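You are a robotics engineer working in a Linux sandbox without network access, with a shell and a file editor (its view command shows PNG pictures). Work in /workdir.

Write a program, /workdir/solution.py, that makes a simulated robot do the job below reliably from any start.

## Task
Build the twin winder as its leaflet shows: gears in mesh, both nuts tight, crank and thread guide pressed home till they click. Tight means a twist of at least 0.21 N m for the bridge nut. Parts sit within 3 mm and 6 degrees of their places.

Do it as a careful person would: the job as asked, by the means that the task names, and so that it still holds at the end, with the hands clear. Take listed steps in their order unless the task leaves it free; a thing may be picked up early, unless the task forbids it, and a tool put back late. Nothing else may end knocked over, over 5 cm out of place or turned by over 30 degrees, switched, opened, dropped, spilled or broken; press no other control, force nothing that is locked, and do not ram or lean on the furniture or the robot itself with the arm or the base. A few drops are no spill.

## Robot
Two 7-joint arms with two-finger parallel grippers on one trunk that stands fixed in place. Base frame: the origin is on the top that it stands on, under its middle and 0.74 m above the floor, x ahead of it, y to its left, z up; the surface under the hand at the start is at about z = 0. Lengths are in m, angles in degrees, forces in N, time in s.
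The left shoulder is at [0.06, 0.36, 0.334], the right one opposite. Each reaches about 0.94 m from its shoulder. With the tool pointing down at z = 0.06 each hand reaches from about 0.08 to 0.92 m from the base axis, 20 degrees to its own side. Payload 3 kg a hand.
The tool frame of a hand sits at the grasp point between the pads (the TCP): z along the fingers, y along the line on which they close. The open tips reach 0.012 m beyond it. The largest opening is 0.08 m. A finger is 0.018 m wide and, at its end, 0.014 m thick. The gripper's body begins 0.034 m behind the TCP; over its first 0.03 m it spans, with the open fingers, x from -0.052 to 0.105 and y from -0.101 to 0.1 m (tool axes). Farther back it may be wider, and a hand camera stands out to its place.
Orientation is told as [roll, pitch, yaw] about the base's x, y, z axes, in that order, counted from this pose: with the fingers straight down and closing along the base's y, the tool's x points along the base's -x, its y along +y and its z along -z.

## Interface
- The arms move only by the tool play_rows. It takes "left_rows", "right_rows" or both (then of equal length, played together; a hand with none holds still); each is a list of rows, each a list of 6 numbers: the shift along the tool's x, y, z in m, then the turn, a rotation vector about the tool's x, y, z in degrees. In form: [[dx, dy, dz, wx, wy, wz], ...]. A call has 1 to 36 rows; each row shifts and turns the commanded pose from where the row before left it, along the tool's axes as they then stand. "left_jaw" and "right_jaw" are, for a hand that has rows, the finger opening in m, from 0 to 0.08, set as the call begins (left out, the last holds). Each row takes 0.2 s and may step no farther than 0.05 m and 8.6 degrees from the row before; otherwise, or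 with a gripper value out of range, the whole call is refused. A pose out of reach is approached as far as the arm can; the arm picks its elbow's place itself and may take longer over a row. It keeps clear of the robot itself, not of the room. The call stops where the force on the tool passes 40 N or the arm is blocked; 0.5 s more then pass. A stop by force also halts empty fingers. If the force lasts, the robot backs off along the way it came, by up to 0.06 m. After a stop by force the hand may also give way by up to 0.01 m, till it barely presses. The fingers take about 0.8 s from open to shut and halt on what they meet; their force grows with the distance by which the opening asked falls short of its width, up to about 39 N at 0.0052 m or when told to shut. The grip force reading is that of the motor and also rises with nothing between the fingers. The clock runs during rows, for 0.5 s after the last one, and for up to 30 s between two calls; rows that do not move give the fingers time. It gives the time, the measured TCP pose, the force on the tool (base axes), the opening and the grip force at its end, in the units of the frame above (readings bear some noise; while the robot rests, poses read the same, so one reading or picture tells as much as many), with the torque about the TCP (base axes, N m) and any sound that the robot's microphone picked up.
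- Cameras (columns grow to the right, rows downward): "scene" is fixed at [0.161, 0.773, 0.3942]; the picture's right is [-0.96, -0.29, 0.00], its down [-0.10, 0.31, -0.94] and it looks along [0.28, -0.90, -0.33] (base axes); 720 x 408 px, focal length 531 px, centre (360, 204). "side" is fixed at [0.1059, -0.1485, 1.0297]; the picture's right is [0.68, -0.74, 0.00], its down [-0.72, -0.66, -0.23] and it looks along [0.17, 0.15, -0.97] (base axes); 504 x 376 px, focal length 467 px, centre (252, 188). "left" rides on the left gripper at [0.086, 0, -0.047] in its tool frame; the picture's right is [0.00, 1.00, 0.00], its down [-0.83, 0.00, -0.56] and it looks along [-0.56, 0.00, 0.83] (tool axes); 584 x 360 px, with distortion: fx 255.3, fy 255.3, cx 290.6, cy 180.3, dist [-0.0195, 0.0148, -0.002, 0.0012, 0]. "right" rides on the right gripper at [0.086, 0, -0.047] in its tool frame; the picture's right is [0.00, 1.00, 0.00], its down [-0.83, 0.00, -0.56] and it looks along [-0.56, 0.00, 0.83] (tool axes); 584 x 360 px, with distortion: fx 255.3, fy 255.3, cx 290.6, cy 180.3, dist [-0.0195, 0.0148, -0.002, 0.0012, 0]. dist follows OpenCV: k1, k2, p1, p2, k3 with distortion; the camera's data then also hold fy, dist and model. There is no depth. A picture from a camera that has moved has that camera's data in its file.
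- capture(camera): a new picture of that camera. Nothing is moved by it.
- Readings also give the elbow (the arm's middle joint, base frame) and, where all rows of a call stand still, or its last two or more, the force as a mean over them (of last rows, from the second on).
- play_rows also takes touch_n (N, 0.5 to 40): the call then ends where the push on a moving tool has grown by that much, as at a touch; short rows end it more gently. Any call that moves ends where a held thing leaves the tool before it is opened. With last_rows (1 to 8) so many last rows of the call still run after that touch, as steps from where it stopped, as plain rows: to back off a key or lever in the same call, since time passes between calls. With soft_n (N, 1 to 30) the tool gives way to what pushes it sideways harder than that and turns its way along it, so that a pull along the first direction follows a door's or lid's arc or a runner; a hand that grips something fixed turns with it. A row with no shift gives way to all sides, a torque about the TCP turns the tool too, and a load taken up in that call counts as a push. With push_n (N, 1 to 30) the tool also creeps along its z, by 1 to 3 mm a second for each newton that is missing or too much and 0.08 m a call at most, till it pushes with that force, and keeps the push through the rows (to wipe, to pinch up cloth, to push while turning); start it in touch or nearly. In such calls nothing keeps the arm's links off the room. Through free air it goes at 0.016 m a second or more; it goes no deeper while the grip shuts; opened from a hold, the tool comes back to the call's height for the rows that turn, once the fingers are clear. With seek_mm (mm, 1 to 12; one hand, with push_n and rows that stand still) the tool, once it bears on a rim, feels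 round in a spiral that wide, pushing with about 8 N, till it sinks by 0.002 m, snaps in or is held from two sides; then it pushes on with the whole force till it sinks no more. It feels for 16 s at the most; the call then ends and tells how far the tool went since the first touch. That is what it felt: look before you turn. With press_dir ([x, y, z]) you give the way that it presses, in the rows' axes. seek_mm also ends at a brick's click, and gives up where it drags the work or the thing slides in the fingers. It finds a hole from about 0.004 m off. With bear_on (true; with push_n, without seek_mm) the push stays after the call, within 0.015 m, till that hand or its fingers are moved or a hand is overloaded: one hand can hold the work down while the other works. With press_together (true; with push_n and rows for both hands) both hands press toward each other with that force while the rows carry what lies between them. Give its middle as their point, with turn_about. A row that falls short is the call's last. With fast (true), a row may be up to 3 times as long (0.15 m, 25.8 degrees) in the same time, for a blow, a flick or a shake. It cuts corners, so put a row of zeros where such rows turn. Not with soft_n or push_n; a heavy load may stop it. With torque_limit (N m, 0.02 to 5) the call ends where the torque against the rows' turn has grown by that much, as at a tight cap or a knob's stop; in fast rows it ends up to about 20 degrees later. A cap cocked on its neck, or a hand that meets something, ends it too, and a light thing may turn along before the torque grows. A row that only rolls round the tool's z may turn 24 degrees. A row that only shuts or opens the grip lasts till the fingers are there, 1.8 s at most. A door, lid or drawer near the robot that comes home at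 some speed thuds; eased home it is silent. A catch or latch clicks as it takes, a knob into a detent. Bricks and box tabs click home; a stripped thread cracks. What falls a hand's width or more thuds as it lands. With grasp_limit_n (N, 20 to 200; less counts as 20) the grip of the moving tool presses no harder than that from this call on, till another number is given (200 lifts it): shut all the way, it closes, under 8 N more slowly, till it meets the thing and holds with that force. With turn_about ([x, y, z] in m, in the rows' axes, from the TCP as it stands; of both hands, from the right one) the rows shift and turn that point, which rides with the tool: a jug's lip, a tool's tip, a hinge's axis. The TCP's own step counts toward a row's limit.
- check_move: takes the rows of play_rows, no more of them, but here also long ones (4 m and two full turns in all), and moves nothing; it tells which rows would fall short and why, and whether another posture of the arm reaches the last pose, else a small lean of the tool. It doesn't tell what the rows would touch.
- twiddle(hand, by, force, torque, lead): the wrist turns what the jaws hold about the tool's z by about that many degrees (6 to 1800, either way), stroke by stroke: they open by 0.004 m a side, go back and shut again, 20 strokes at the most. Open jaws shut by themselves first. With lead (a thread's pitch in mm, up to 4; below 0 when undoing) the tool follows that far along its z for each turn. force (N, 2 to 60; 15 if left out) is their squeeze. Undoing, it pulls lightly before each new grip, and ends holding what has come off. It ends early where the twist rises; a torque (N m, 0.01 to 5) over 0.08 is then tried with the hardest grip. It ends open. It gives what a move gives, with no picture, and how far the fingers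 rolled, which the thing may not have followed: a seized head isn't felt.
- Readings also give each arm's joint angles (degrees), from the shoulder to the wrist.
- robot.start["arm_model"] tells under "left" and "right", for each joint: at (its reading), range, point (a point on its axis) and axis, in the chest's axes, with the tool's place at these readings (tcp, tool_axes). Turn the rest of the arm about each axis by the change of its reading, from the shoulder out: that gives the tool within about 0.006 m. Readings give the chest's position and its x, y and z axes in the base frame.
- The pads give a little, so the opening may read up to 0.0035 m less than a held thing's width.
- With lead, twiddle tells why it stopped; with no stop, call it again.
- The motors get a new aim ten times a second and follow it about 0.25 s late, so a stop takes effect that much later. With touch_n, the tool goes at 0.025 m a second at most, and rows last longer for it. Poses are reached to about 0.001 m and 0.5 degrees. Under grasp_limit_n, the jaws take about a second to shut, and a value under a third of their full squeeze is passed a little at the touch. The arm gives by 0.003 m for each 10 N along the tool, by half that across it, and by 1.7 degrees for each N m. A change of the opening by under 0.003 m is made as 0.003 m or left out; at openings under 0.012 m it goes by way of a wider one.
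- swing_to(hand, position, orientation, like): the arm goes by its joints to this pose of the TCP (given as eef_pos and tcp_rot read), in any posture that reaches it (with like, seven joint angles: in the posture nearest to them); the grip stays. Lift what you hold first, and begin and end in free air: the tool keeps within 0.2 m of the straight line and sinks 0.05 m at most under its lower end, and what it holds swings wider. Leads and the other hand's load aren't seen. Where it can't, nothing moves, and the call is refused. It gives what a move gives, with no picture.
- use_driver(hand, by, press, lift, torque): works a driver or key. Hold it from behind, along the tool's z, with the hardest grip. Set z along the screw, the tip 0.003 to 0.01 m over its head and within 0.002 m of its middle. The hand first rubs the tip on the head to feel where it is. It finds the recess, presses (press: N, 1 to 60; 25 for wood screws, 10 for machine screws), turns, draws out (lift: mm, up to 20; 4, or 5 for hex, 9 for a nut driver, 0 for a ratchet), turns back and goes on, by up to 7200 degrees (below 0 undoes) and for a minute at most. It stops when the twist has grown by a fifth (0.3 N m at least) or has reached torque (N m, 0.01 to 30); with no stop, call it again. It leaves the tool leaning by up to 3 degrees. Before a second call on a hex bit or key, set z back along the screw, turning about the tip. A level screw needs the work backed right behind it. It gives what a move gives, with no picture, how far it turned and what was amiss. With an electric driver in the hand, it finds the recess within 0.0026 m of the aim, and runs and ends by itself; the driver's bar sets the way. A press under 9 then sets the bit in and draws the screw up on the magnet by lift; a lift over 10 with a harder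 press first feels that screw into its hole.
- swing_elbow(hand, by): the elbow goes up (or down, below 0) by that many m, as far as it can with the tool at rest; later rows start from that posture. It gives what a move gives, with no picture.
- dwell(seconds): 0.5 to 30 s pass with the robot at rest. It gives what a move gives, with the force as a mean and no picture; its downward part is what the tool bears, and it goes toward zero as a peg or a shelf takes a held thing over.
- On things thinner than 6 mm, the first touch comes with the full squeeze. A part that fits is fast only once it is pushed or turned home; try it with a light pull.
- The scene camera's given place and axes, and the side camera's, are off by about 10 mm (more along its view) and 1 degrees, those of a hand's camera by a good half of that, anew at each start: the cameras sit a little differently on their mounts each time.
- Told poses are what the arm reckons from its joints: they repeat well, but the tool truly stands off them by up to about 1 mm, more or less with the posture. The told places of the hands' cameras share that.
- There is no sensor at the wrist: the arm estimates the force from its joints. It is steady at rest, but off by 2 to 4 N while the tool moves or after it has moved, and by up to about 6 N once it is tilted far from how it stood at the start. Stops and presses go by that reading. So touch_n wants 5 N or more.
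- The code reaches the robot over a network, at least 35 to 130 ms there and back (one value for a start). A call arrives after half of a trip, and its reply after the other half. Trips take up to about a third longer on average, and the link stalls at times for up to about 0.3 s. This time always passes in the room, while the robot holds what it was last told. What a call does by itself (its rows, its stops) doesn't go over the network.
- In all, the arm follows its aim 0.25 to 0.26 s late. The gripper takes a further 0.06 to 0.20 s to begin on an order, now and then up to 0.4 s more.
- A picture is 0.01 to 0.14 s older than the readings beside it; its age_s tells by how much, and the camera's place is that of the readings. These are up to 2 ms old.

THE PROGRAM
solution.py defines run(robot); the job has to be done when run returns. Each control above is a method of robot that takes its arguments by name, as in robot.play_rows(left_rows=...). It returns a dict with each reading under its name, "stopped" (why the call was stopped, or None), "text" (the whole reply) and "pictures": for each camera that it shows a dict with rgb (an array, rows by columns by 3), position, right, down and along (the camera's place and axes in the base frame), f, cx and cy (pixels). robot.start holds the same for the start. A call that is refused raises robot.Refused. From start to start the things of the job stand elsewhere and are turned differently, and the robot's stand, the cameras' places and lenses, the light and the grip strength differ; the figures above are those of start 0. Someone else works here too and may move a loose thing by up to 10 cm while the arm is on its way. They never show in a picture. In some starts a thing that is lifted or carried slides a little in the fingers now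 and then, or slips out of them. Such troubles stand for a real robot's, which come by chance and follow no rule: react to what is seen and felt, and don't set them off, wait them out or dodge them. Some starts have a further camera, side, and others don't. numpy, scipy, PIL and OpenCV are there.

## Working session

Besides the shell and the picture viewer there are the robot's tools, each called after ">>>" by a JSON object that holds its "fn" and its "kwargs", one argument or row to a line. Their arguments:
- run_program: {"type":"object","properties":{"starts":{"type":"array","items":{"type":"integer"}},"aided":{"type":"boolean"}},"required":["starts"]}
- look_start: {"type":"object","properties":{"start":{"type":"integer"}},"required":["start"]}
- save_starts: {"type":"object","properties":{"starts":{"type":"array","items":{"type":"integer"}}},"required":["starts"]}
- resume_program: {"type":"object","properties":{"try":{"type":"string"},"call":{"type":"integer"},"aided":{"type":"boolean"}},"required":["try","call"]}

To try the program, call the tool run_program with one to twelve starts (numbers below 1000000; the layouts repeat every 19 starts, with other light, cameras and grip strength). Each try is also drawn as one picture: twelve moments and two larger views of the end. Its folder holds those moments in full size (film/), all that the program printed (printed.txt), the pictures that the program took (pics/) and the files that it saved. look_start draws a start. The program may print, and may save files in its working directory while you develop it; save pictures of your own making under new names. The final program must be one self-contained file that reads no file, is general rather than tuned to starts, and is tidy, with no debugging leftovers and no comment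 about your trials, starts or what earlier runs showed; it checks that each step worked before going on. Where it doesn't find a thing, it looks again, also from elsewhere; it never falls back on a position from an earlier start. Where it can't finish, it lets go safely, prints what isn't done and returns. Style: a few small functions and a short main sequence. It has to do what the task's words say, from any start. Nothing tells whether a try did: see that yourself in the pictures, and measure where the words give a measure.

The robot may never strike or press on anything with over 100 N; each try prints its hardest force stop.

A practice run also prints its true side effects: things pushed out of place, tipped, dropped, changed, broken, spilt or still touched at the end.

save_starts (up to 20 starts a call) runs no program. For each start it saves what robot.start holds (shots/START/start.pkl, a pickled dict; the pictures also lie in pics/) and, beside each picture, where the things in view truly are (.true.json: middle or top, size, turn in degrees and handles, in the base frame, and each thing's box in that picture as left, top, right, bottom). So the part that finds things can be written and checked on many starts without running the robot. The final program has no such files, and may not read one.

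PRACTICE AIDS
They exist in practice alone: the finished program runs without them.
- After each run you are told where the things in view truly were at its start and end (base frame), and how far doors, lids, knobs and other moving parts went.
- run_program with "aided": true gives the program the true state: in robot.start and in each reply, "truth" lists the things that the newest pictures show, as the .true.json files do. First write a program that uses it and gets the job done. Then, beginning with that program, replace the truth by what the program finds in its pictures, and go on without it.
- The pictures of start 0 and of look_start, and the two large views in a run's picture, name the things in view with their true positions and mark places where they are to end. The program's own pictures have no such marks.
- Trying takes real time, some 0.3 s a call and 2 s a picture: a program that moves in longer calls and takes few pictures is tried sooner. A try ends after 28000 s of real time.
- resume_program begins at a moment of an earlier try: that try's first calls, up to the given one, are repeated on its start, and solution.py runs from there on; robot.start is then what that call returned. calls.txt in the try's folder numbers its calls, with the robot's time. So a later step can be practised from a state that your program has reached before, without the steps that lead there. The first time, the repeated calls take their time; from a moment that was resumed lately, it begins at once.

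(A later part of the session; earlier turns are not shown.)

```bash
cd /workdir && ls && wc -l src/*.py && cat mk
```

```text
__pycache__
cache
cal004.pkl
camgap.py
cams.pkl
cams.py
colours.pkl
data.py
dev0.py
dv.py
e60.py
e61.py
e62.py
e63.py
e64.py
e65.py
e66.py
ed.py
fake.py
harness.py
hs
ins
k_seat_old.py
lg
lgs
meas.py
mk
mkstate.py
nutlib.py
pics
pl
replay.py
runs
s_dev.py
s_test1.py
s_test2.py
s_test3.py
sheet.py
shots
sm
smoke.py
sol_037.py
sol_051.py
sol_054.py
sol_061.py
sol_new.py
solution.py
src
src_037
src_044
src_048
src_049
src_051
src_054
src_061
src_old1
src_old2
src_old3
src_old4
src_old5
src_old6
start0
t1.py
t10.py
t11.py
t12.py
t13.py
t14.py
t15.py
t16.py
t17.py
t18.py
t19.py
t2.py
t20.py
t21.py
t22.py
t23.py
t24.py
t25.py
t26.py
t27.py
t28.py
t29.py
t2b.py
t3.py
t30.py
t31.py
t32.py
t33.py
t34.py
t35.py
t36.py
t37.py
t38.py
t39.py
t4.py
t40.py
t41.py
t42.py
t43.py
t44.py
t45.py
t46.py
t47.py
t48.py
t49.py
t5.py
t50.py
t51.py
t52.py
t53.py
t54.py
t55.py
t56.py
t57.py
t58.py
t59.py
t6.py
t60.py
t61.py
t62.py
t63.py
t64.py
t65.py
t66.py
t67.py
t68.py
t69.py
t7.py
t70.py
t71.py
t72.py
t73.py
t8.py
t9.py
tries
v
xl.py
   61 src/a_geom.py
  134 src/b_shape.py
  103 src/c_kit.py
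  207 src/d_see.py
  148 src/f_arm.py
  106 src/g_robot.py
  134 src/h_bench.py
  197 src/i_survey.py
  253 src/j_plan.py
  179 src/k_hold.py
  142 src/l_seat.py
   89 src/m_main.py
 1753 total
#!/usr/bin/env python3
"builds the self-contained solution from src"
import glob,re,sys
s=''.join(open(f).read() for f in sorted(glob.glob('/workdir/src/*.py')))
out=[]
for l in s.split('\n'):
    if re.match(r'\s*(log|shot|keep|checkpoint)\(|\s*best=\(cost',l): continue
    out.append(re.sub(r'; (log\(|missing\[0\]\.score).*','',l))
s='\n'.join(out).replace('def __init__(self, kind, place=None)','def __init__(self, kind, place)')
compile(s,'solution','exec')
assert not re.search(r'(?<![.\w])(log|shot|keep|checkpoint|P)\(',s)
open(sys.argv[1] if len(sys.argv)>1 else '/workdir/solution.py','w').write(s)
print(len(out),'lines; over 120 columns:',sum(len(l)>120 for l in out))
```

```bash
cd /workdir && cat src/a_*.py src/b_*.py src/c_*.py
```

```text
"""Builds the twin winder. Lengths are in mm, angles in degrees, poses are 4 x 4 matrices."""
import contextlib
import copy
import functools
import itertools
import operator
from dataclasses import dataclass

import cv2
import numpy as np
from scipy import ndimage
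from scipy.spatial.transform import Rotation

# ---------------------------------------------------------------- poses


def shift(x=0.0, y=0.0, z=0.0):
    pose = np.eye(4)
    pose[:3, 3] = x, y, z
    return pose


def turn(x=0.0, y=0.0, z=0.0):
    """The pose of a rotation vector."""
    pose = np.eye(4)
    pose[:3, :3] = cv2.Rodrigues(np.radians([x, y, z]))[0]
    return pose


def rotvec(pose):
    axis = (pose - pose.mT)[..., [2, 0, 1], [1, 2, 0]]
    angle = np.arctan2(norm(axis, axis=-1), np.linalg.trace(pose[..., :3, :3]) - 1)
    return unit(axis) * np.degrees(angle)[..., None]


def nudge(step):
    return shift(*step[:3]) @ turn(*step[3:])


def apply(pose, points):
    return points @ pose[..., :3, :3].mT + pose[..., None, :3, 3]


def unit(vectors):
    return vectors / (norm(vectors, axis=-1, keepdims=True) + 1e-9)


def tilt_of(pose):
    return np.degrees(np.arccos(np.clip(pose[..., 2, 2], -1, 1)))


def yaw_of(pose):
    return np.degrees(np.arctan2(pose[1, 0], pose[0, 0]))


def wrapped(angle, period=360.0):
    return (angle + period / 2) % period - period / 2


inv, norm, first = np.linalg.inv, np.linalg.norm, operator.itemgetter(0)
FLIP = turn(y=180)

# ---------------------------------------------------------------- shapes

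# Each paint's log lightness, redness and yellowness against the mat, and how much these vary.
PAINTS = {"black": (-1.0, 0, -0.09, 0.27, 0.06, 0.08), "brass": (-0.5, 0.17, 0.6, 0.4, 0.08, 0.2),
          "grey": (-0.15, -0.01, -0.11, 0.33, 0.045, 0.05), "green": (-0.8, -0.42, 0.01, 0.35, 0.14, 0.09),
          "orange": (-0.5, 0.47, 0.5, 0.4, 0.11, 0.19), "red": (-0.85, 0.68, 0.23, 0.35, 0.19, 0.08),
          "wood": (-0.2, 0.12, 0.24, 0.25, 0.06, 0.06), "mat": (-0.03, 0.005, 0.01, 0.2, 0.035, 0.045),
          "shade": (-0.6, 0.05, 0.05, 0.35, 0.05, 0.06), "table": (-0.68, 0.2, 0.11, 0.25, 0.07, 0.08),
          "grain": (-0.65, 0.3, 0.26, 0.2, 0.06, 0.07), "blue": (-0.4, -0.3, -0.45, 0.3, 0.1, 0.12),
          "cloth": (-0.4, -0.1, 0.12, 0.35, 0.05, 0.08)}
PART_PAINTS = 7


@dataclass
class Solid:
    """An upright box, or the cylinder inside it, with the outlines that its top and foot show."""
    low: tuple
    high: tuple
    radius: float
    paint: str
    outlines: list
    holes: tuple = ()
    smooth: bool = False


def ring(x, y, radius, count=24):
    angles = np.arange(count) * 2 * np.pi / count
    return np.c_[x + radius * np.cos(angles), y + radius * np.sin(angles)]


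def rod(radius, foot, top, paint="grey", x=0, y=0, bore=0):
    return Solid((x - radius, y - radius, foot), (x + radius, y + radius, top), radius, paint,
                 [ring(x, y, radius, 12 if radius < 5 else 24)], ((x, y, bore),) if bore else (), True)


def box(half_x, half_y, foot, top, paint="grey", x=0, y=0, holes=()):
    corners = np.array([[-1, -1], [1, -1], [1, 1], [-1, 1]]) * [half_x, half_y] + [x, y]
    return Solid((*corners[0], foot), (*corners[2], top), 1e4, paint, [corners], holes)


def wheel(teeth, foot, top, paint):
    """A spur wheel of module 2 with a tooth on its x axis."""
    tooth = np.array([teeth - 2.6 - 1.9j, teeth + 1.4 - 0.5j, teeth + 1.4 + 0.5j, teeth - 2.6 + 1.9j])
    outline = np.outer(np.exp(2j * np.pi * np.arange(teeth) / teeth), tooth).ravel()
    return Solid((-teeth, -teeth, foot), (teeth, teeth, top), teeth - 0.5, paint,
                 [np.c_[outline.real, outline.imag]])


def edge_samples(outline, spacing):
    """Points along a closed outline, with their outward normals."""
    samples = []
    for start, end in zip(outline, np.roll(outline, -1, axis=0)):
        count = max(1, round(norm(end - start) / spacing))
        along = unit(end - start)
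        samples += [(*(start + (end - start) * (i + 0.5) / count), along[1], -along[0]) for i in range(count)]
    return samples


class Shape:
    """A union of solids, the most striking one first.

    It looks the same after a turn by `period` about its axis (0: after any), and upside down if `reversible`.
    After the turns `near_misses` it looks nearly the same.
    """

    def __init__(self, *solids, spacing=3.0, period=0, reversible=False, near_misses=(), toothless=None):
        self.period, self.reversible, self.near_misses = period, reversible, near_misses
        self.toothless = toothless or self
        self.low = np.array([s.low for s in solids], float)
        self.high = np.array([s.high for s in solids], float)
        self.radius = np.array([s.radius for s in solids], float)
        self.paints = np.array([list(PAINTS).index(s.paint) for s in solids])
        self.centre = (self.low + self.high) / 2
        self.middle = (self.low.min(0) + self.high.max(0)) / 2
        self.half = self.high.max(0) - self.middle
        self.size = norm(self.half)
        rims, flanks, skin = [], [], []
        for index, solid in enumerate(solids):
            foot, top = solid.low[2], solid.high[2]
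            levels = np.linspace(foot, top, 2 * max(1, round((top - foot) / spacing * 1.5)) + 1)[1::2]
            around = edge_samples(solid.outlines[0], spacing)
            bores = [s for hole in solid.holes for s in edge_samples(ring(*hole, 16)[::-1], 9)]
            for z, up in ((foot, -1), (top, 1)):
                rims += [(x, y, z, nx, ny, 0, 0, 0, up) for x, y, nx, ny in around + bores]
                skin += [(x - 2 * nx, y - 2 * ny, z, 0, 0, up, index) for x, y, nx, ny in around[1::2]]
            skin += [(x, y, z, nx, ny, 0, index) for x, y, nx, ny in around[1::2] for z in levels[::2]]
            if solid.smooth:
                flanks += [(*self.centre[index, :2], z, side * solid.radius) for z in levels for side in (-1, 1)]
        self.rims, self.flanks, self.skin = np.array(rims), np.reshape(flanks, (-1, 4)), np.array(skin)
        self.rims = self.rims[self.distance(self.rims[:, :3]) > -1.9]
        self.points = np.float32(np.insert(np.r_[self.rims[:, :3], self.skin[:, :3], self.centre].T, 3, 1, 0))

    def distance(self, points):
        return self.distances(points).min(-1)

    def distances(self, points):
        x, y, z = (abs(points[..., i, None] - self.centre[:, i]) for i in range(3))
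        half_x, half_y, half_z = (self.high - self.centre).T
        side, cap = np.maximum(np.maximum(x - half_x, y - half_y), np.sqrt(x * x + y * y) - self.radius), z - half_z
        return np.where((side > 0) & (cap > 0), np.sqrt(side * side + cap * cap), np.maximum(side, cap))

    def hides(self, points, eye, skin=0.25):
        """Which points the eye cannot see for this shape."""
        rays = (eye - points + 1e-7)[:, None]
        ends = (self.low + skin - points[:, None]) / rays, (self.high - skin - points[:, None]) / rays
        offset, flat = points[:, None, :2] - self.centre[:, :2], rays[..., :2]
        square = (flat ** 2).sum(-1)
        nearest = -(offset * flat).sum(-1) / square
        half = np.sqrt(np.maximum(nearest ** 2 - ((offset ** 2).sum(-1) - (self.radius - skin) ** 2) / square, 0))
        enter = np.maximum(np.minimum(*ends).max(-1), np.maximum(nearest - half, 0))
        leave = np.minimum(np.maximum(*ends).min(-1), np.minimum(nearest + half, 1))
        return (leave > enter).any(1)

    def contour(self, eye):
        """The edge points that the eye sees, and their tangents."""
        points, side, cap = np.split(self.rims, 3, axis=1)
        faces = np.any([((eye - points) * normal).sum(1) > 0 for normal in (side, cap)], 0)
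        points, tangents = points[faces], np.cross(cap, side)[faces]
        towards = (eye - self.flanks[:, :3]) * [1, 1, 0]
        radius = self.flanks[:, 3:]
        lean = np.clip(radius / (norm(towards, axis=1, keepdims=True) + 1e-6), -1, 1)
        out = unit(towards) * lean + np.cross([0, 0, 1], unit(towards)) * np.sqrt(1 - lean ** 2)
        points = np.r_[points, self.flanks[:, :3] + out * radius]
        tangents = np.r_[tangents, np.tile([0, 0, 1], (len(out), 1))]
        seen = ~self.hides(points, eye)
        return points[seen], tangents[seen]

    def surface(self, eye, up):
        """The surface points that face both the eye and the light from above, and their paints."""
        normals = self.skin[:, 3:6]
        skin = self.skin[((unit(eye - self.skin[:, :3]) * normals).sum(1) > 0.3) & (normals @ up > 0.3)]
        skin = skin[~self.hides(skin[:, :3], eye)]
        return skin[:, :3], self.paints[skin[:, 6].astype(int)]

# ---------------------------------------------------------------- the kit, in the frame of its base plate

COLOURS = ("red", "green")
MAT_TOP, PLATE_TOP, PARTS_TOP = 9.0, 25.0, 100.0
GEAR_ROW, REEL_ROW = -22, 38
GEAR_YS, POST_YS, REEL_YS, GUIDE_Y = (-50, -20, 10, 52), (100, -100), (10, -50), 75

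PLATE = Shape(box(60, 120, PLATE_TOP - 0.6, PLATE_TOP,
                  holes=[*((GEAR_ROW, y, 8.5) for y in GEAR_YS), (REEL_ROW, GUIDE_Y, 5.3)]),
              *(rod(4, PLATE_TOP, PLATE_TOP + 51, x=GEAR_ROW, y=y) for y in POST_YS),
              *(rod(2.9, PLATE_TOP, PLATE_TOP + 41, x=REEL_ROW, y=y) for y in REEL_YS), spacing=4)
MAT = Shape(box(155, 360, 0, MAT_TOP, x=4), spacing=40)
HOLDERS = Shape(box(121, 16, MAT_TOP, 25, x=-2.5, y=245), box(18, 16.5, MAT_TOP, 25, x=50, y=-255),
                box(60, 120, MAT_TOP, PLATE_TOP - 1), *(box(25.5, 5, MAT_TOP, 19, x=125, y=y) for y in (-75, 75)),
                *(box(68.5, 12, MAT_TOP, 17.5, y=y) for y in (-105, 105)), box(12, 128.5, MAT_TOP, 17.5), spacing=8)
TABLE = Shape(box(1000, 1000, -100, 0), spacing=2000)
# The arms keep out of what lies past the table's ends and over its far right corner.
BEYOND, CORNER = Shape(box(1000, 200, 0, 1000), spacing=2000), Shape(box(200, 300, 0, 260, x=580, y=-630), spacing=60)
LEAFLET, LEAFLET_POSE = Shape(box(60, 207, 0, 305, x=60), spacing=20), shift(172) @ turn(y=30)
CLOTH = Shape(box(140, 130, 0, 80, x=20, y=550), spacing=100)


def gear(teeth, paint, shoulder, top):
    axle = [rod(7.5, 22, 36, paint), rod(4, 0.3, shoulder), *[rod(2.8, shoulder, top - 0.5)] * (top > shoulder + 1)]
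    return Shape(wheel(teeth, 14, 22, paint), *axle, period=360 / teeth, near_misses=np.divide((-90, 90, 180), teeth),
                 toothless=Shape(rod(teeth, 14, 22, paint), *axle))


def reel(paint):
    return Shape(rod(14.9, 4, 44, paint), rod(15.5, 0, 4, "wood", bore=3.6), rod(15.5, 44, 48, "wood", bore=3.6),
                 reversible=True)


SHAPES = {
    "bush": Shape(rod(7.8, 0.2, 17.8, "brass", bore=4.4), reversible=True),
    "big gear": gear(30, "grey", 70, 80),
    "spindle gear": gear(12, "black", 49, 65),
    "idler gear": gear(18, "orange", 49.5, 50),
    "spacer": Shape(rod(9, 0, 32, bore=4.4), reversible=True),
    "bar": Shape(box(16, 114, 0, 8, holes=[*((0, y, 5) for y in GEAR_YS), *((0, y, 4.5) for y in POST_YS)]),
                 period=360, near_misses=[180]),
    "nut": Shape(rod(14.7, 5, 14, "brass", bore=4), rod(8, 0, 5, "brass", bore=4)),
    "guide": Shape(rod(9, 43, 52), rod(9, 35, 39), rod(5, 0, 43)),
    "red reel": reel("red"),
    "green reel": reel("green"),
    "red bobbin": Shape(rod(12.5, 0, 13, "red", bore=3.3), reversible=True),
    "green bobbin": Shape(rod(12.5, 0, 13, "green", bore=3.3), reversible=True),
    "crank": Shape(rod(7.3, 8, 27, "red", x=30), rod(5.5, 4, 8, "red", x=30), rod(10, 0, 11, bore=3),
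                   box(14.5, 6.8, 0, 4, x=21), period=360),
}
# The leaflet's order, with the place of each part's foot.
STEPS = [*(("bush", shift(GEAR_ROW, y, 15)) for y in GEAR_YS),
         *((f"{kind} gear", shift(GEAR_ROW, y, 19))
           for kind, y in zip(("spindle", "idler", "spindle", "big"), GEAR_YS)),
         *(("spacer", shift(GEAR_ROW, y, PLATE_TOP)) for y in POST_YS),
         ("bar", shift(GEAR_ROW, 0, 57)),
         *(("nut", shift(GEAR_ROW, y, 65)) for y in POST_YS),
         ("guide", shift(REEL_ROW, GUIDE_Y, 16)),
         *((f"{colour} reel", shift(REEL_ROW, y, PLATE_TOP)) for colour, y in zip(COLOURS, REEL_YS)),
         *((f"{colour} bobbin", shift(GEAR_ROW, y, 68)) for colour, y in zip(COLOURS, REEL_YS)),
         ("crank", shift(GEAR_ROW, GEAR_YS[-1], 90) @ turn(z=-90))]


@dataclass
class Fit:
    """How a part goes home: the height over its seat at which it meets its mate, and the push (N) and twist that
    work it down. For a part that may sit tight also the force (N) to press it with, the height of the face to
    press on and the gap that the fingertips leave for a pin there."""
    entry: float
    push: float
    twist: float
    press: float = 0.0
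    face: float = 0.0
    gap: float = 13.0
    clicks: bool = False
    tries: int = 15

    @property
    def started(self):
        """The height under which the part may be let go. What is pressed later need not be home by then."""
        return self.entry - (4 if self.push else 2) if self.press else 3


FITS = {"bush": Fit(10, 12, 10, 12, 18, gap=0), "big gear": Fit(14, 8, 2, tries=9),
        "spindle gear": Fit(14, 8, 4, tries=9), "idler gear": Fit(14, 8, 3, tries=9),
        "spacer": Fit(51, 14, 6, 12, 32), "bar": Fit(42, 14, 0.4), "nut": Fit(11, 0, 0, 8, 14),
        "guide": Fit(9, 8, 5, 31, 53, gap=0, clicks=True, tries=5),
        "crank": Fit(9, 8, 3, 31, 11, gap=0, clicks=True),
        **{f"{colour} reel": Fit(41, 14, 6, 12, 48) for colour in COLOURS},
        **{f"{colour} bobbin": Fit(16, 14, 6, 12, 13) for colour in COLOURS}}


class Part:
    """A piece of the kit. Its pose is None while it is carried or lost."""

    def __init__(self, kind, place=None):
        self.kind, self.place, self.shape, self.fit = kind, place, SHAPES[kind], FITS[kind]
        self.pose = self.last_seen = None
        self.fitted, self.tried = False, []

    def lose(self, near):
        self.pose, self.last_seen = None, near
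```

```bash
cd /workdir && cat src/d_*.py src/f_*.py
```

```text
# ---------------------------------------------------------------- seeing


class View:
    """An undistorted picture with the camera's pose. `screens` are the shapes that may hide things in it."""

    def __init__(self, picture, arm):
        self.lens = np.array([[picture["f"], 0, picture["cx"]],
                              [0, picture.get("fy", picture["f"]), picture["cy"]], [0, 0, 1]])
        self.size = picture["rgb"].shape[1::-1]
        maps = cv2.initUndistortRectifyMap(self.lens, np.array(picture.get("dist", np.zeros(5)), float), None,
                                           self.lens, self.size, cv2.CV_32FC1)
        self.rgb = cv2.remap(np.ascontiguousarray(picture["rgb"]), *maps, cv2.INTER_CUBIC,
                             borderMode=cv2.BORDER_REPLICATE)
        self.log = np.log(cv2.GaussianBlur(self.rgb.astype(np.float32), (0, 0), 0.6) + 40)
        self.told = shift(*np.multiply(picture["position"], 1000))
        axes = np.transpose([picture["right"], picture["down"], picture["along"]])
        self.told[:3, :3] = Rotation.from_matrix(axes).as_matrix()
        self.screens = []
        self.correct(arm)

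    def correct(self, arm):
        self.pose, self.palette = arm.told_error @ self.told @ arm.mount_error, arm.palette

    def pixels(self, in_camera):
        return (in_camera @ self.lens.T)[..., :2] / np.maximum(in_camera[..., 2:], 1e-3)

    def project(self, points):
        return self.pixels(apply(inv(self.pose), points))

    def on_level(self, pixels, level):
        rays = np.c_[pixels, np.ones(len(pixels))] @ inv(self.lens).T @ self.pose[:3, :3].T
        return self.pose[:3, 3] + rays * (level - self.pose[2, 3]) / np.minimum(rays[:, 2:], -0.01)

    def paints(self):
        return self.palette[tuple(cv2.split(cv2.GaussianBlur(self.rgb, (0, 0), 0.6) // 4))]

    def blurred(self, image=None):
        """This view with its picture, or another in its place, blurred enough to smooth a gear's teeth."""
        view = copy.copy(self)
        view.log = cv2.GaussianBlur(self.log if image is None else image, (0, 0), 1.6)
        return view

    def shows(self, points, screens=()):
        pixels = self.project(points)
        shown = ((pixels > 4) & (pixels < np.subtract(self.size, 5))).all(-1)
        for shape, pose in [*self.screens, *screens]:
            local = apply(inv(pose), np.r_[points[shown], [self.pose[:3, 3]]])
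            shown[shown] = ~shape.hides(local[:-1], local[-1])
        return shown


def sample(image, pixels):
    """Image values at an array of places that has two leading axes."""
    return cv2.remap(image, pixels.astype(np.float32), None, cv2.INTER_LINEAR, borderMode=cv2.BORDER_REPLICATE)


def palette_for(mat_colour):
    """A table of the likeliest paint for every colour, for a camera that shows the mat in this log colour."""
    colours = np.log(np.indices((64, 64, 64)).transpose(1, 2, 3, 0) * 4 + 41.5) - mat_colour
    colours = colours @ [[1 / 3, 1, 0.5], [1 / 3, -1, 0.5], [1 / 3, 0, -1]]
    return np.argmax([(8 + (((colours - paint[:3]) / paint[3:]) ** 2).sum(-1)) ** -6 / np.prod(paint[3:])
                      for paint in PAINTS.values()], 0).astype(np.uint8)


def outline_in(view, shape, pose, screens=()):
    """The shape's visible edge points (in its own frame), their pixels and their normals in the picture."""
    relative = inv(view.pose) @ pose
    points, tangents = shape.contour(inv(relative)[:3, 3])
    shown = view.shows(apply(pose, points), screens)
    points, tangents = points[shown], tangents[shown]
    pixels = view.pixels(apply(relative, points))
    along = unit(view.pixels(apply(relative, points + 0.1 * tangents)) - pixels)
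    return points, pixels, along[:, ::-1] * [1, -1]


def nearest_edges(view, pixels, normals, reach):
    """How far along each normal the best edge lies, and how clear it is."""
    steps = np.arange(-reach - 1, reach + 1.1, 0.5)
    profile = sample(view.log, pixels[:, None] + steps[:, None] * normals[:, None])
    slope = norm(profile[:, 2:] - profile[:, :-2], axis=-1)
    before, peak, after = slope[:, :-2], slope[:, 1:-1], slope[:, 2:]
    clear = (peak >= before) * (peak > after) * peak ** 2 / (peak ** 2 + 0.05 ** 2)
    best = np.arange(len(pixels)), (clear * np.exp(-(steps[2:-2] / reach) ** 2)).argmax(1)
    between = 0.25 * (after - before)[best] / np.maximum((2 * peak - before - after)[best], 1e-6)
    return steps[2:-2][best[1]] + np.clip(between, -0.25, 0.25), clear[best]


def fit(shape, views, model, spread, reaches, screens=(), start=0.0):
    """Finds the numbers for which model(numbers, view), the shape's pose, lies on the pictures' edges.

    `spread` tells how far from zero each number is expected, `reaches` how far to look for edges in each round.
    """
    spread = np.array(spread, float)
    numbers = np.zeros(len(spread)) + start
    for reach in reaches:
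        slopes, misses, weights = [np.zeros((0, len(spread)))], [[]], [[]]
        for view in views:
            points, pixels, normals = outline_in(view, shape, model(numbers, view), screens)
            if len(points):
                varied = np.array([model(numbers + 0.01 * step, view) for step in np.eye(len(spread))])
                slopes.append(((view.project(apply(varied, points)) - pixels) * normals).sum(-1).T / 0.01)
                miss, clear = nearest_edges(view, pixels, normals, reach)
                misses.append(miss)
                weights.append(clear)
        slopes, misses, weights = map(np.concatenate, (slopes, misses, weights))
        step = np.zeros(len(spread))
        for tolerance in (reach, reach / 2, reach / 4, reach / 4):
            weighed = slopes.T * weights / (1 + ((misses - slopes @ step) / tolerance) ** 2) ** 2 / reach ** 2
            step = np.linalg.solve(weighed @ slopes + np.diag(spread ** -2), weighed @ misses - numbers / spread ** 2)
        numbers = numbers + step
    return numbers


def likeness(shape, pose, views, screens=()):
    """From 0 to 1: how well the pictures' edges and paints bear out that the shape is there."""
    edges, paints = [np.zeros(5)], [[0]]
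    for view in views:
        _, pixels, normals = outline_in(view, shape, pose, screens)
        if len(pixels):
            miss, clear = nearest_edges(view, pixels, normals, 2.5)
            edges.append(clear * np.exp(-(miss / 1.5) ** 2))
        points, paint = shape.surface((inv(pose) @ view.pose)[:3, 3], pose[2, :3])
        shown = view.shows(apply(pose, points), screens)
        columns, rows = view.project(apply(pose, points[shown])).round().astype(int).T
        paints.append(view.paints[rows, columns] == paint[shown])
    edges, paints = np.concatenate(edges), np.concatenate(paints)
    return edges.sum() / max(len(edges), 20 * len(views)) * min(1, 0.5 + 1.2 * paints.mean())


def closest_views(views, point, count):
    views = [view for view in views if view.shows(point[None])[0]]
    return sorted(views, key=lambda view: norm(view.pose[:3, 3] - point))[:count]


class PaintCloud:
    """For each small cell over the table: the share of the views that show each paint there."""
    CELL, CORNER, CELLS = 2.5, np.array([-60, -640, -2.5]), (280, 480, 36)

    def __init__(self, views, ground):
        self.ground = ground(np.mgrid[:self.CELLS[0], :self.CELLS[1], :1].T[0] * self.CELL + self.CORNER)
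        votes = np.zeros((*self.CELLS[::-1], PART_PAINTS + 1), np.uint8)
        for view in views:
            grid = np.mgrid[3:view.size[0]:6, 3:view.size[1]:6].T
            open_table = view.shows(view.on_level(grid.reshape(-1, 2), 0)).reshape(grid.shape[:2])
            usable = cv2.resize(cv2.erode(open_table.astype(np.uint8), None), view.size)
            marks = np.dstack([view.paints == paint for paint in range(PART_PAINTS)] + [usable]) * usable[..., None]
            for level, layer in enumerate(votes):
                to_picture = view.lens @ (inv(view.pose) @ shift(*self.CORNER) @ shift(z=level * self.CELL))[:3]
                layer += cv2.warpPerspective(marks, to_picture[:, [0, 1, 3]] * [self.CELL, self.CELL, 1],
                                             self.CELLS[:2], flags=cv2.WARP_INVERSE_MAP | cv2.INTER_NEAREST)
        for layer in votes:
            layer[:] = layer * np.float32(255) / (layer[..., -1:] + np.float32(1))
        self.shares = votes

    def cells(self, points):
        cells = np.clip((points - self.CORNER) / self.CELL + 0.5, 0, np.subtract(self.CELLS, 1)).astype(int)
        return cells[..., 2], cells[..., 1], cells[..., 0]

    def lumps(self, paint, radius):
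        """The places where the paint is thick over about that radius, the thickest first."""
        shares = ndimage.uniform_filter(self.shares[..., paint], (2, 3, 3))
        thick = cv2.GaussianBlur((shares.max(0) / 255) ** 3, (0, 0), 0.6 * radius / self.CELL)
        rows, columns = np.nonzero((thick == ndimage.maximum_filter(thick, 11)) & (thick > 0.06))
        cells = np.c_[columns, rows, np.average(np.indices((self.CELLS[2], len(rows)))[0], 0,
                                                (shares[:, rows, columns] + 1.0) ** 8)]
        return cells[np.argsort(-thick[rows, columns])] * self.CELL + self.CORNER

    def rise(self, points):
        """How far each set of points has to go up to rest on the ground."""
        return (self.ground[self.cells(points)[1:]] - points[..., 2]).max(-1)

    def best_pose(self, shape, place, turns):
        """The resting pose near the place in which the shape's upper faces best match the paints, and how well."""
        skin = shape.skin[np.linspace(0, len(shape.skin) - 1, 80).astype(int)]
        turns = turns @ shift(*-shape.centre[0])
        points = apply(turns, skin[:, :3] - skin[:, 3:6])[:, None]
        rims = apply(turns, shape.rims[::3, :3])[:, None]
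        weights = np.clip(turns[:, None, 2, :3] @ skin[:, 3:6].T + 0.3, 0, 1)
        places = np.tile(place, (len(turns), 1))
        for stride in (4.5, 1.5) if shape.radius[0] < 20 else (22, 6, 1.5):
            places = places[:, None] + stride * flat_grid(2)
            places[..., 2] += self.rise(places[:, :, None] + rims)
            shares = self.shares[(*self.cells(places[:, :, None] + points), shape.paints[skin[:, 6].astype(int)])]
            scores = (shares * weights).sum(-1) / weights.sum(-1) / 255
            places = places[np.arange(len(turns)), scores.argmax(1)]
        best = scores.max(1).argmax()
        return scores.max(), shift(*places[best]) @ turns[best]


def flat_grid(count):
    return np.mgrid[-count:count + 1, -count:count + 1, :1].reshape(3, -1).T.astype(float)


def best_shift(shape, pose, views, offsets, screens=()):
    """The pose, shifted by that offset which puts most of its outline on edges."""
    scores = np.zeros(len(offsets))
    for view in views:
        points, _, normals = outline_in(view, shape, pose, screens)
        if len(points):
            pixels = view.project(apply(pose, points) + offsets[:, None])
            across, along = (((sample(view.log, pixels + step) - sample(view.log, pixels - step)) ** 2).sum(-1)
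                             for step in (normals, normals[:, ::-1] * [1, -1]))
            scores += (across / (across + 4 * along + 0.1 ** 2)).sum(1)
    return shift(*offsets[np.argmax(scores - 1e-3 * norm(offsets, axis=1))]) @ pose

# ---------------------------------------------------------------- the robot's body

SIDES = ("left", "right")
CAMERA_AT, CAMERA_ALONG = np.array([86.0, 0, -47]), np.array([-0.562, 0, 0.827])
PALM = Shape(box(23, 102, -57, -34), box(31, 104, -122, -56), box(12, 19, -74, -39, x=-41),
             box(5, 15, -82, -42.5, x=95), box(12, 15, -80, -48, x=95), box(19.5, 15, -74, -57, x=95),
             box(30, 7, -102, -62, x=55), rod(47, -290, -100), box(45, 45, -165, -110, x=-22, y=22), spacing=14)
# The trunk and an arm's foot, with the margins that the robot keeps from them. No arm reaches across behind the trunk.
TRUNK = Shape(rod(52, 0, 80), box(102, 32, 76, 108, x=-25), rod(36, 80, 800), box(250, 20, 100, 800, x=-250),
              spacing=20)
FOOT = Shape(rod(102, 0, 162), box(80, 102, 0, 120, x=-80), rod(85, 162, 260), spacing=20)
FIXED_CAMERA = Shape(rod(30, -25, 25), spacing=14)


@functools.cache
def fingers(opening):
    return Shape(*(box(half_x, (outer - inner) / 2, foot, top, y=side * (opening + inner + outer) / 2)
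                   for side in (-1, 1) for half_x, inner, outer, foot, top in
                   ((9, 0, 14.5, -6.5, 12), (10, 8, 20, -15, -6.5), (10.5, 12, 27, -36, -15))), spacing=5)


def hand_at(tool, opening):
    return [(PALM, tool), (fingers(round(opening)), tool)]


def clearance(moving, standing, limit=12.0):
    """The least gap between (shape, poses) pairs and (shape, pose) pairs, for each of the poses."""
    least = np.full(len(moving[0][1]), limit)
    for shape, poses in moving:
        inverses = inv(poses)
        for other, pose in standing:
            small, large = (shape, other) if shape.size < other.size else (other, shape)
            ways = inv(pose) @ poses if shape.size < other.size else inverses @ pose
            apart = large.distance(apply(ways, small.middle[None]))[:, 0] - small.size
            near = np.flatnonzero((least > -3) & (apart < limit))
            if len(near):
                points = (np.float32(ways[near, :3]).reshape(-1, 4) @ small.points).reshape(len(near), 3, -1)
                x, y, z = (abs(points[:, i] - float(large.middle[i])) < float(large.half[i]) + limit for i in range(3))
                index, at = np.nonzero(x & y & z)
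                np.minimum.at(least, near[index], large.distance(points[index, :, at]))
    return least


class Chain:
    """One arm's kinematics, with balls for its links. Joint angles come in batches."""

    def __init__(self, model, chest):
        self.at, self.range = np.array(model["at"]), np.array(model["range"])
        self.points = apply(chest, np.multiply(model["point"], 1000))
        self.axes = unit(np.array(model["axis"]) @ chest[:3, :3].T)
        self.cross = np.cross(self.axes[:, None], -np.eye(3))
        self.tool = shift(*np.multiply(model["tcp"], 1000))
        self.tool[:3, :3] = Rotation.from_matrix(np.transpose(model["tool_axes"])).as_matrix()
        self.tool = chest @ self.tool
        shoulder, _, upper, elbow, wrist = self.points[:5]
        forearm = self.axes[4] * ((elbow - wrist) @ self.axes[4])
        outward = self.axes[5] * np.sign(np.cross(self.tool[:3, 3] - wrist, self.tool[:3, 2]) @ self.axes[5])
        balls = [*((0, shoulder + k * self.axes[1], 68) for k in (-70, 0, 70)), (0, shoulder - [0, 0, 100], 75),
                 *((2, shoulder + k * (upper - shoulder), 68) for k in (0.35, 0.6, 0.85)),
                 *((2, elbow + k * self.axes[3], 62) for k in (-55, 55)),
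                 *((4, wrist + k * forearm, 60) for k in (0.85, 0.65)),
                 *((4, wrist + k * forearm + out * outward, 50)
                   for k, out in ((0.45, 35), (0.22, 75), (0, 80), (0, 0))),
                 *((6, self.tool[:3, 3] - back * self.tool[:3, 2], 52) for back in (245, 170))]
        self.links, self.centres, self.radii = map(np.array, zip(*balls))
        self.foot = shift(*shoulder[:2])

    def motions(self, joints):
        """How each link has moved from where the model shows it."""
        angles = np.radians(joints - self.at)[..., None, None]
        moves = np.zeros((*joints.shape, 4, 4))
        moves[..., :3, :3] = np.eye(3) + np.sin(angles) * self.cross + (1 - np.cos(angles)) * (self.cross @ self.cross)
        moves[..., :3, 3] = self.points - (moves[..., :3, :3] @ self.points[..., None])[..., 0]
        moves[..., 3, 3] = 1
        for i in range(1, 7):
            moves[:, i] = moves[:, i - 1] @ moves[:, i]
        return moves

    def balls(self, joints):
        return apply(self.motions(joints)[:, self.links], self.centres[:, None])[:, :, 0]

    def margin(self, joints):
        return np.minimum(joints - self.range[:, 0], self.range[:, 1] - joints)

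    def solve(self, targets, joints, rounds, relax=0.0):
        """Joint angles for the tool poses and whether they reach. `relax` eases them away from their ends."""
        for i in range(rounds):
            moves = self.motions(joints)
            tool = moves[:, 6] @ self.tool
            miss = np.c_[(targets - tool)[:, :3, 3] / 300, np.radians(rotvec(targets[:, :3, :3] @ tool[:, :3, :3].mT))]
            axes = (moves[..., :3, :3] @ self.axes[..., None])[..., 0]
            levers = tool[:, None, :3, 3] - apply(moves, self.points[:, None])[:, :, 0]
            slopes = np.concatenate([np.cross(axes, levers) / 300, axes], -1)
            ease = np.exp((self.range[:, 0] - joints) / 12) - np.exp((joints - self.range[:, 1]) / 12)
            free = np.clip(self.margin(joints) / 25, 0.02, 1)[..., None] ** 2
            ease = (ease - joints * [0, 0, 0.002, 0, 0, 0, 0])[..., None] * relax * (i < rounds - 5)
            jacobian = np.swapaxes(slopes, 1, 2)
            push = np.linalg.solve(jacobian @ (free * slopes) + 0.0003 * np.eye(6), miss[..., None] - jacobian @ ease)
            step = np.degrees((ease + free * slopes @ push)[..., 0])
            joints = np.clip(joints + step / np.maximum(1, abs(step).max(1, keepdims=True) / 30),
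                             self.range[:, 0] + 2, self.range[:, 1] - 2)
        return joints, norm(miss, axis=1) < 0.004

    def seeds(self, targets):
        """A spread of postures that face the targets, as starting points for solve."""
        postures = np.array([[0, 10, 0, 130, 0, 40, 0], [0, 20, 0, 110, 70, 50, 0], [0, 20, 0, 110, -70, 50, 0],
                             *([0, lean, a, 155, b, 55, 0] for a in (-70, 70)
                               for lean, b in ((45, -1.2 * a), (-45, 1.2 * a)))], float)
        joints = np.tile(postures, (len(targets), 1))
        targets = np.repeat(targets, len(postures), 0)

        def bearing(poses):
            return np.degrees(np.arctan2(*(poses[:, 1::-1, 3] - self.points[0, 1::-1]).T))

        joints[:, 0] = wrapped((bearing(targets) - bearing(self.motions(joints)[:, 6] @ self.tool)) * self.axes[0, 2])
        rest = inv(self.motions(joints)[:, 6] @ self.tool) @ targets
        roll = np.degrees(np.arctan2(rest[:, 1, 0] - rest[:, 0, 1], rest[:, 0, 0] + rest[:, 1, 1]))
        middle = self.range[6].mean()
        joints[:, 6] = middle + wrapped(roll * (self.axes[6] @ self.tool[:3, 2]) - middle)
        return np.clip(joints, *self.range.T).reshape(-1, len(postures), 7)

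    def tools(self, joints):
        return self.motions(joints)[:, 6] @ self.tool

    def stages(self, start, end):
        """Postures between two, so close together that the tool goes nearly straight from one to the next."""
        way = self.tools(np.linspace(start, end, 13))[:, :3, 3]
        bulge = way - np.linspace(way[0], way[-1], 13)
        count = int(max(norm(bulge, axis=1).max() / 140, -bulge[:, 2].min() / 35) ** 0.5)
        return np.linspace(start, end, count + 2)[1:]

    def own_room(self, joints, furniture):
        """The least gap: from links to furniture, from wrist and hand to upper arm, from elbow to midline."""
        balls = self.balls(joints)
        gaps = [shape.distance(apply(inv(pose), balls[:, 7:])) - self.radii[7:] for shape, pose in furniture]
        gaps.append((norm(balls[:, 11:, None] - balls[:, None, :6], axis=-1) - self.radii[:6]).min(2) - self.radii[11:])
        gaps.append(PALM.distance(apply(inv(self.tools(joints)), balls[:, :6])) - self.radii[:6])
        gaps.append(balls[:, 7:9, 1] * np.sign(self.foot[1, 3]) - 55)
        return np.hstack(gaps).min(1)

    def shared_room(self, joints, other, other_joints):
        """The least gap between this arm and the other one, but for that between the two hands."""
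        mine, theirs = self.balls(joints), other.balls(other_joints)
        gaps = [(norm(mine[:, :, None] - theirs[:, None], axis=-1) - self.radii).min(2),
                PALM.distance(apply(inv(self.tools(joints)), theirs)),
                PALM.distance(apply(inv(other.tools(other_joints)), mine))]
        return (np.min(gaps, 0) - self.radii).min(1) - 14
```

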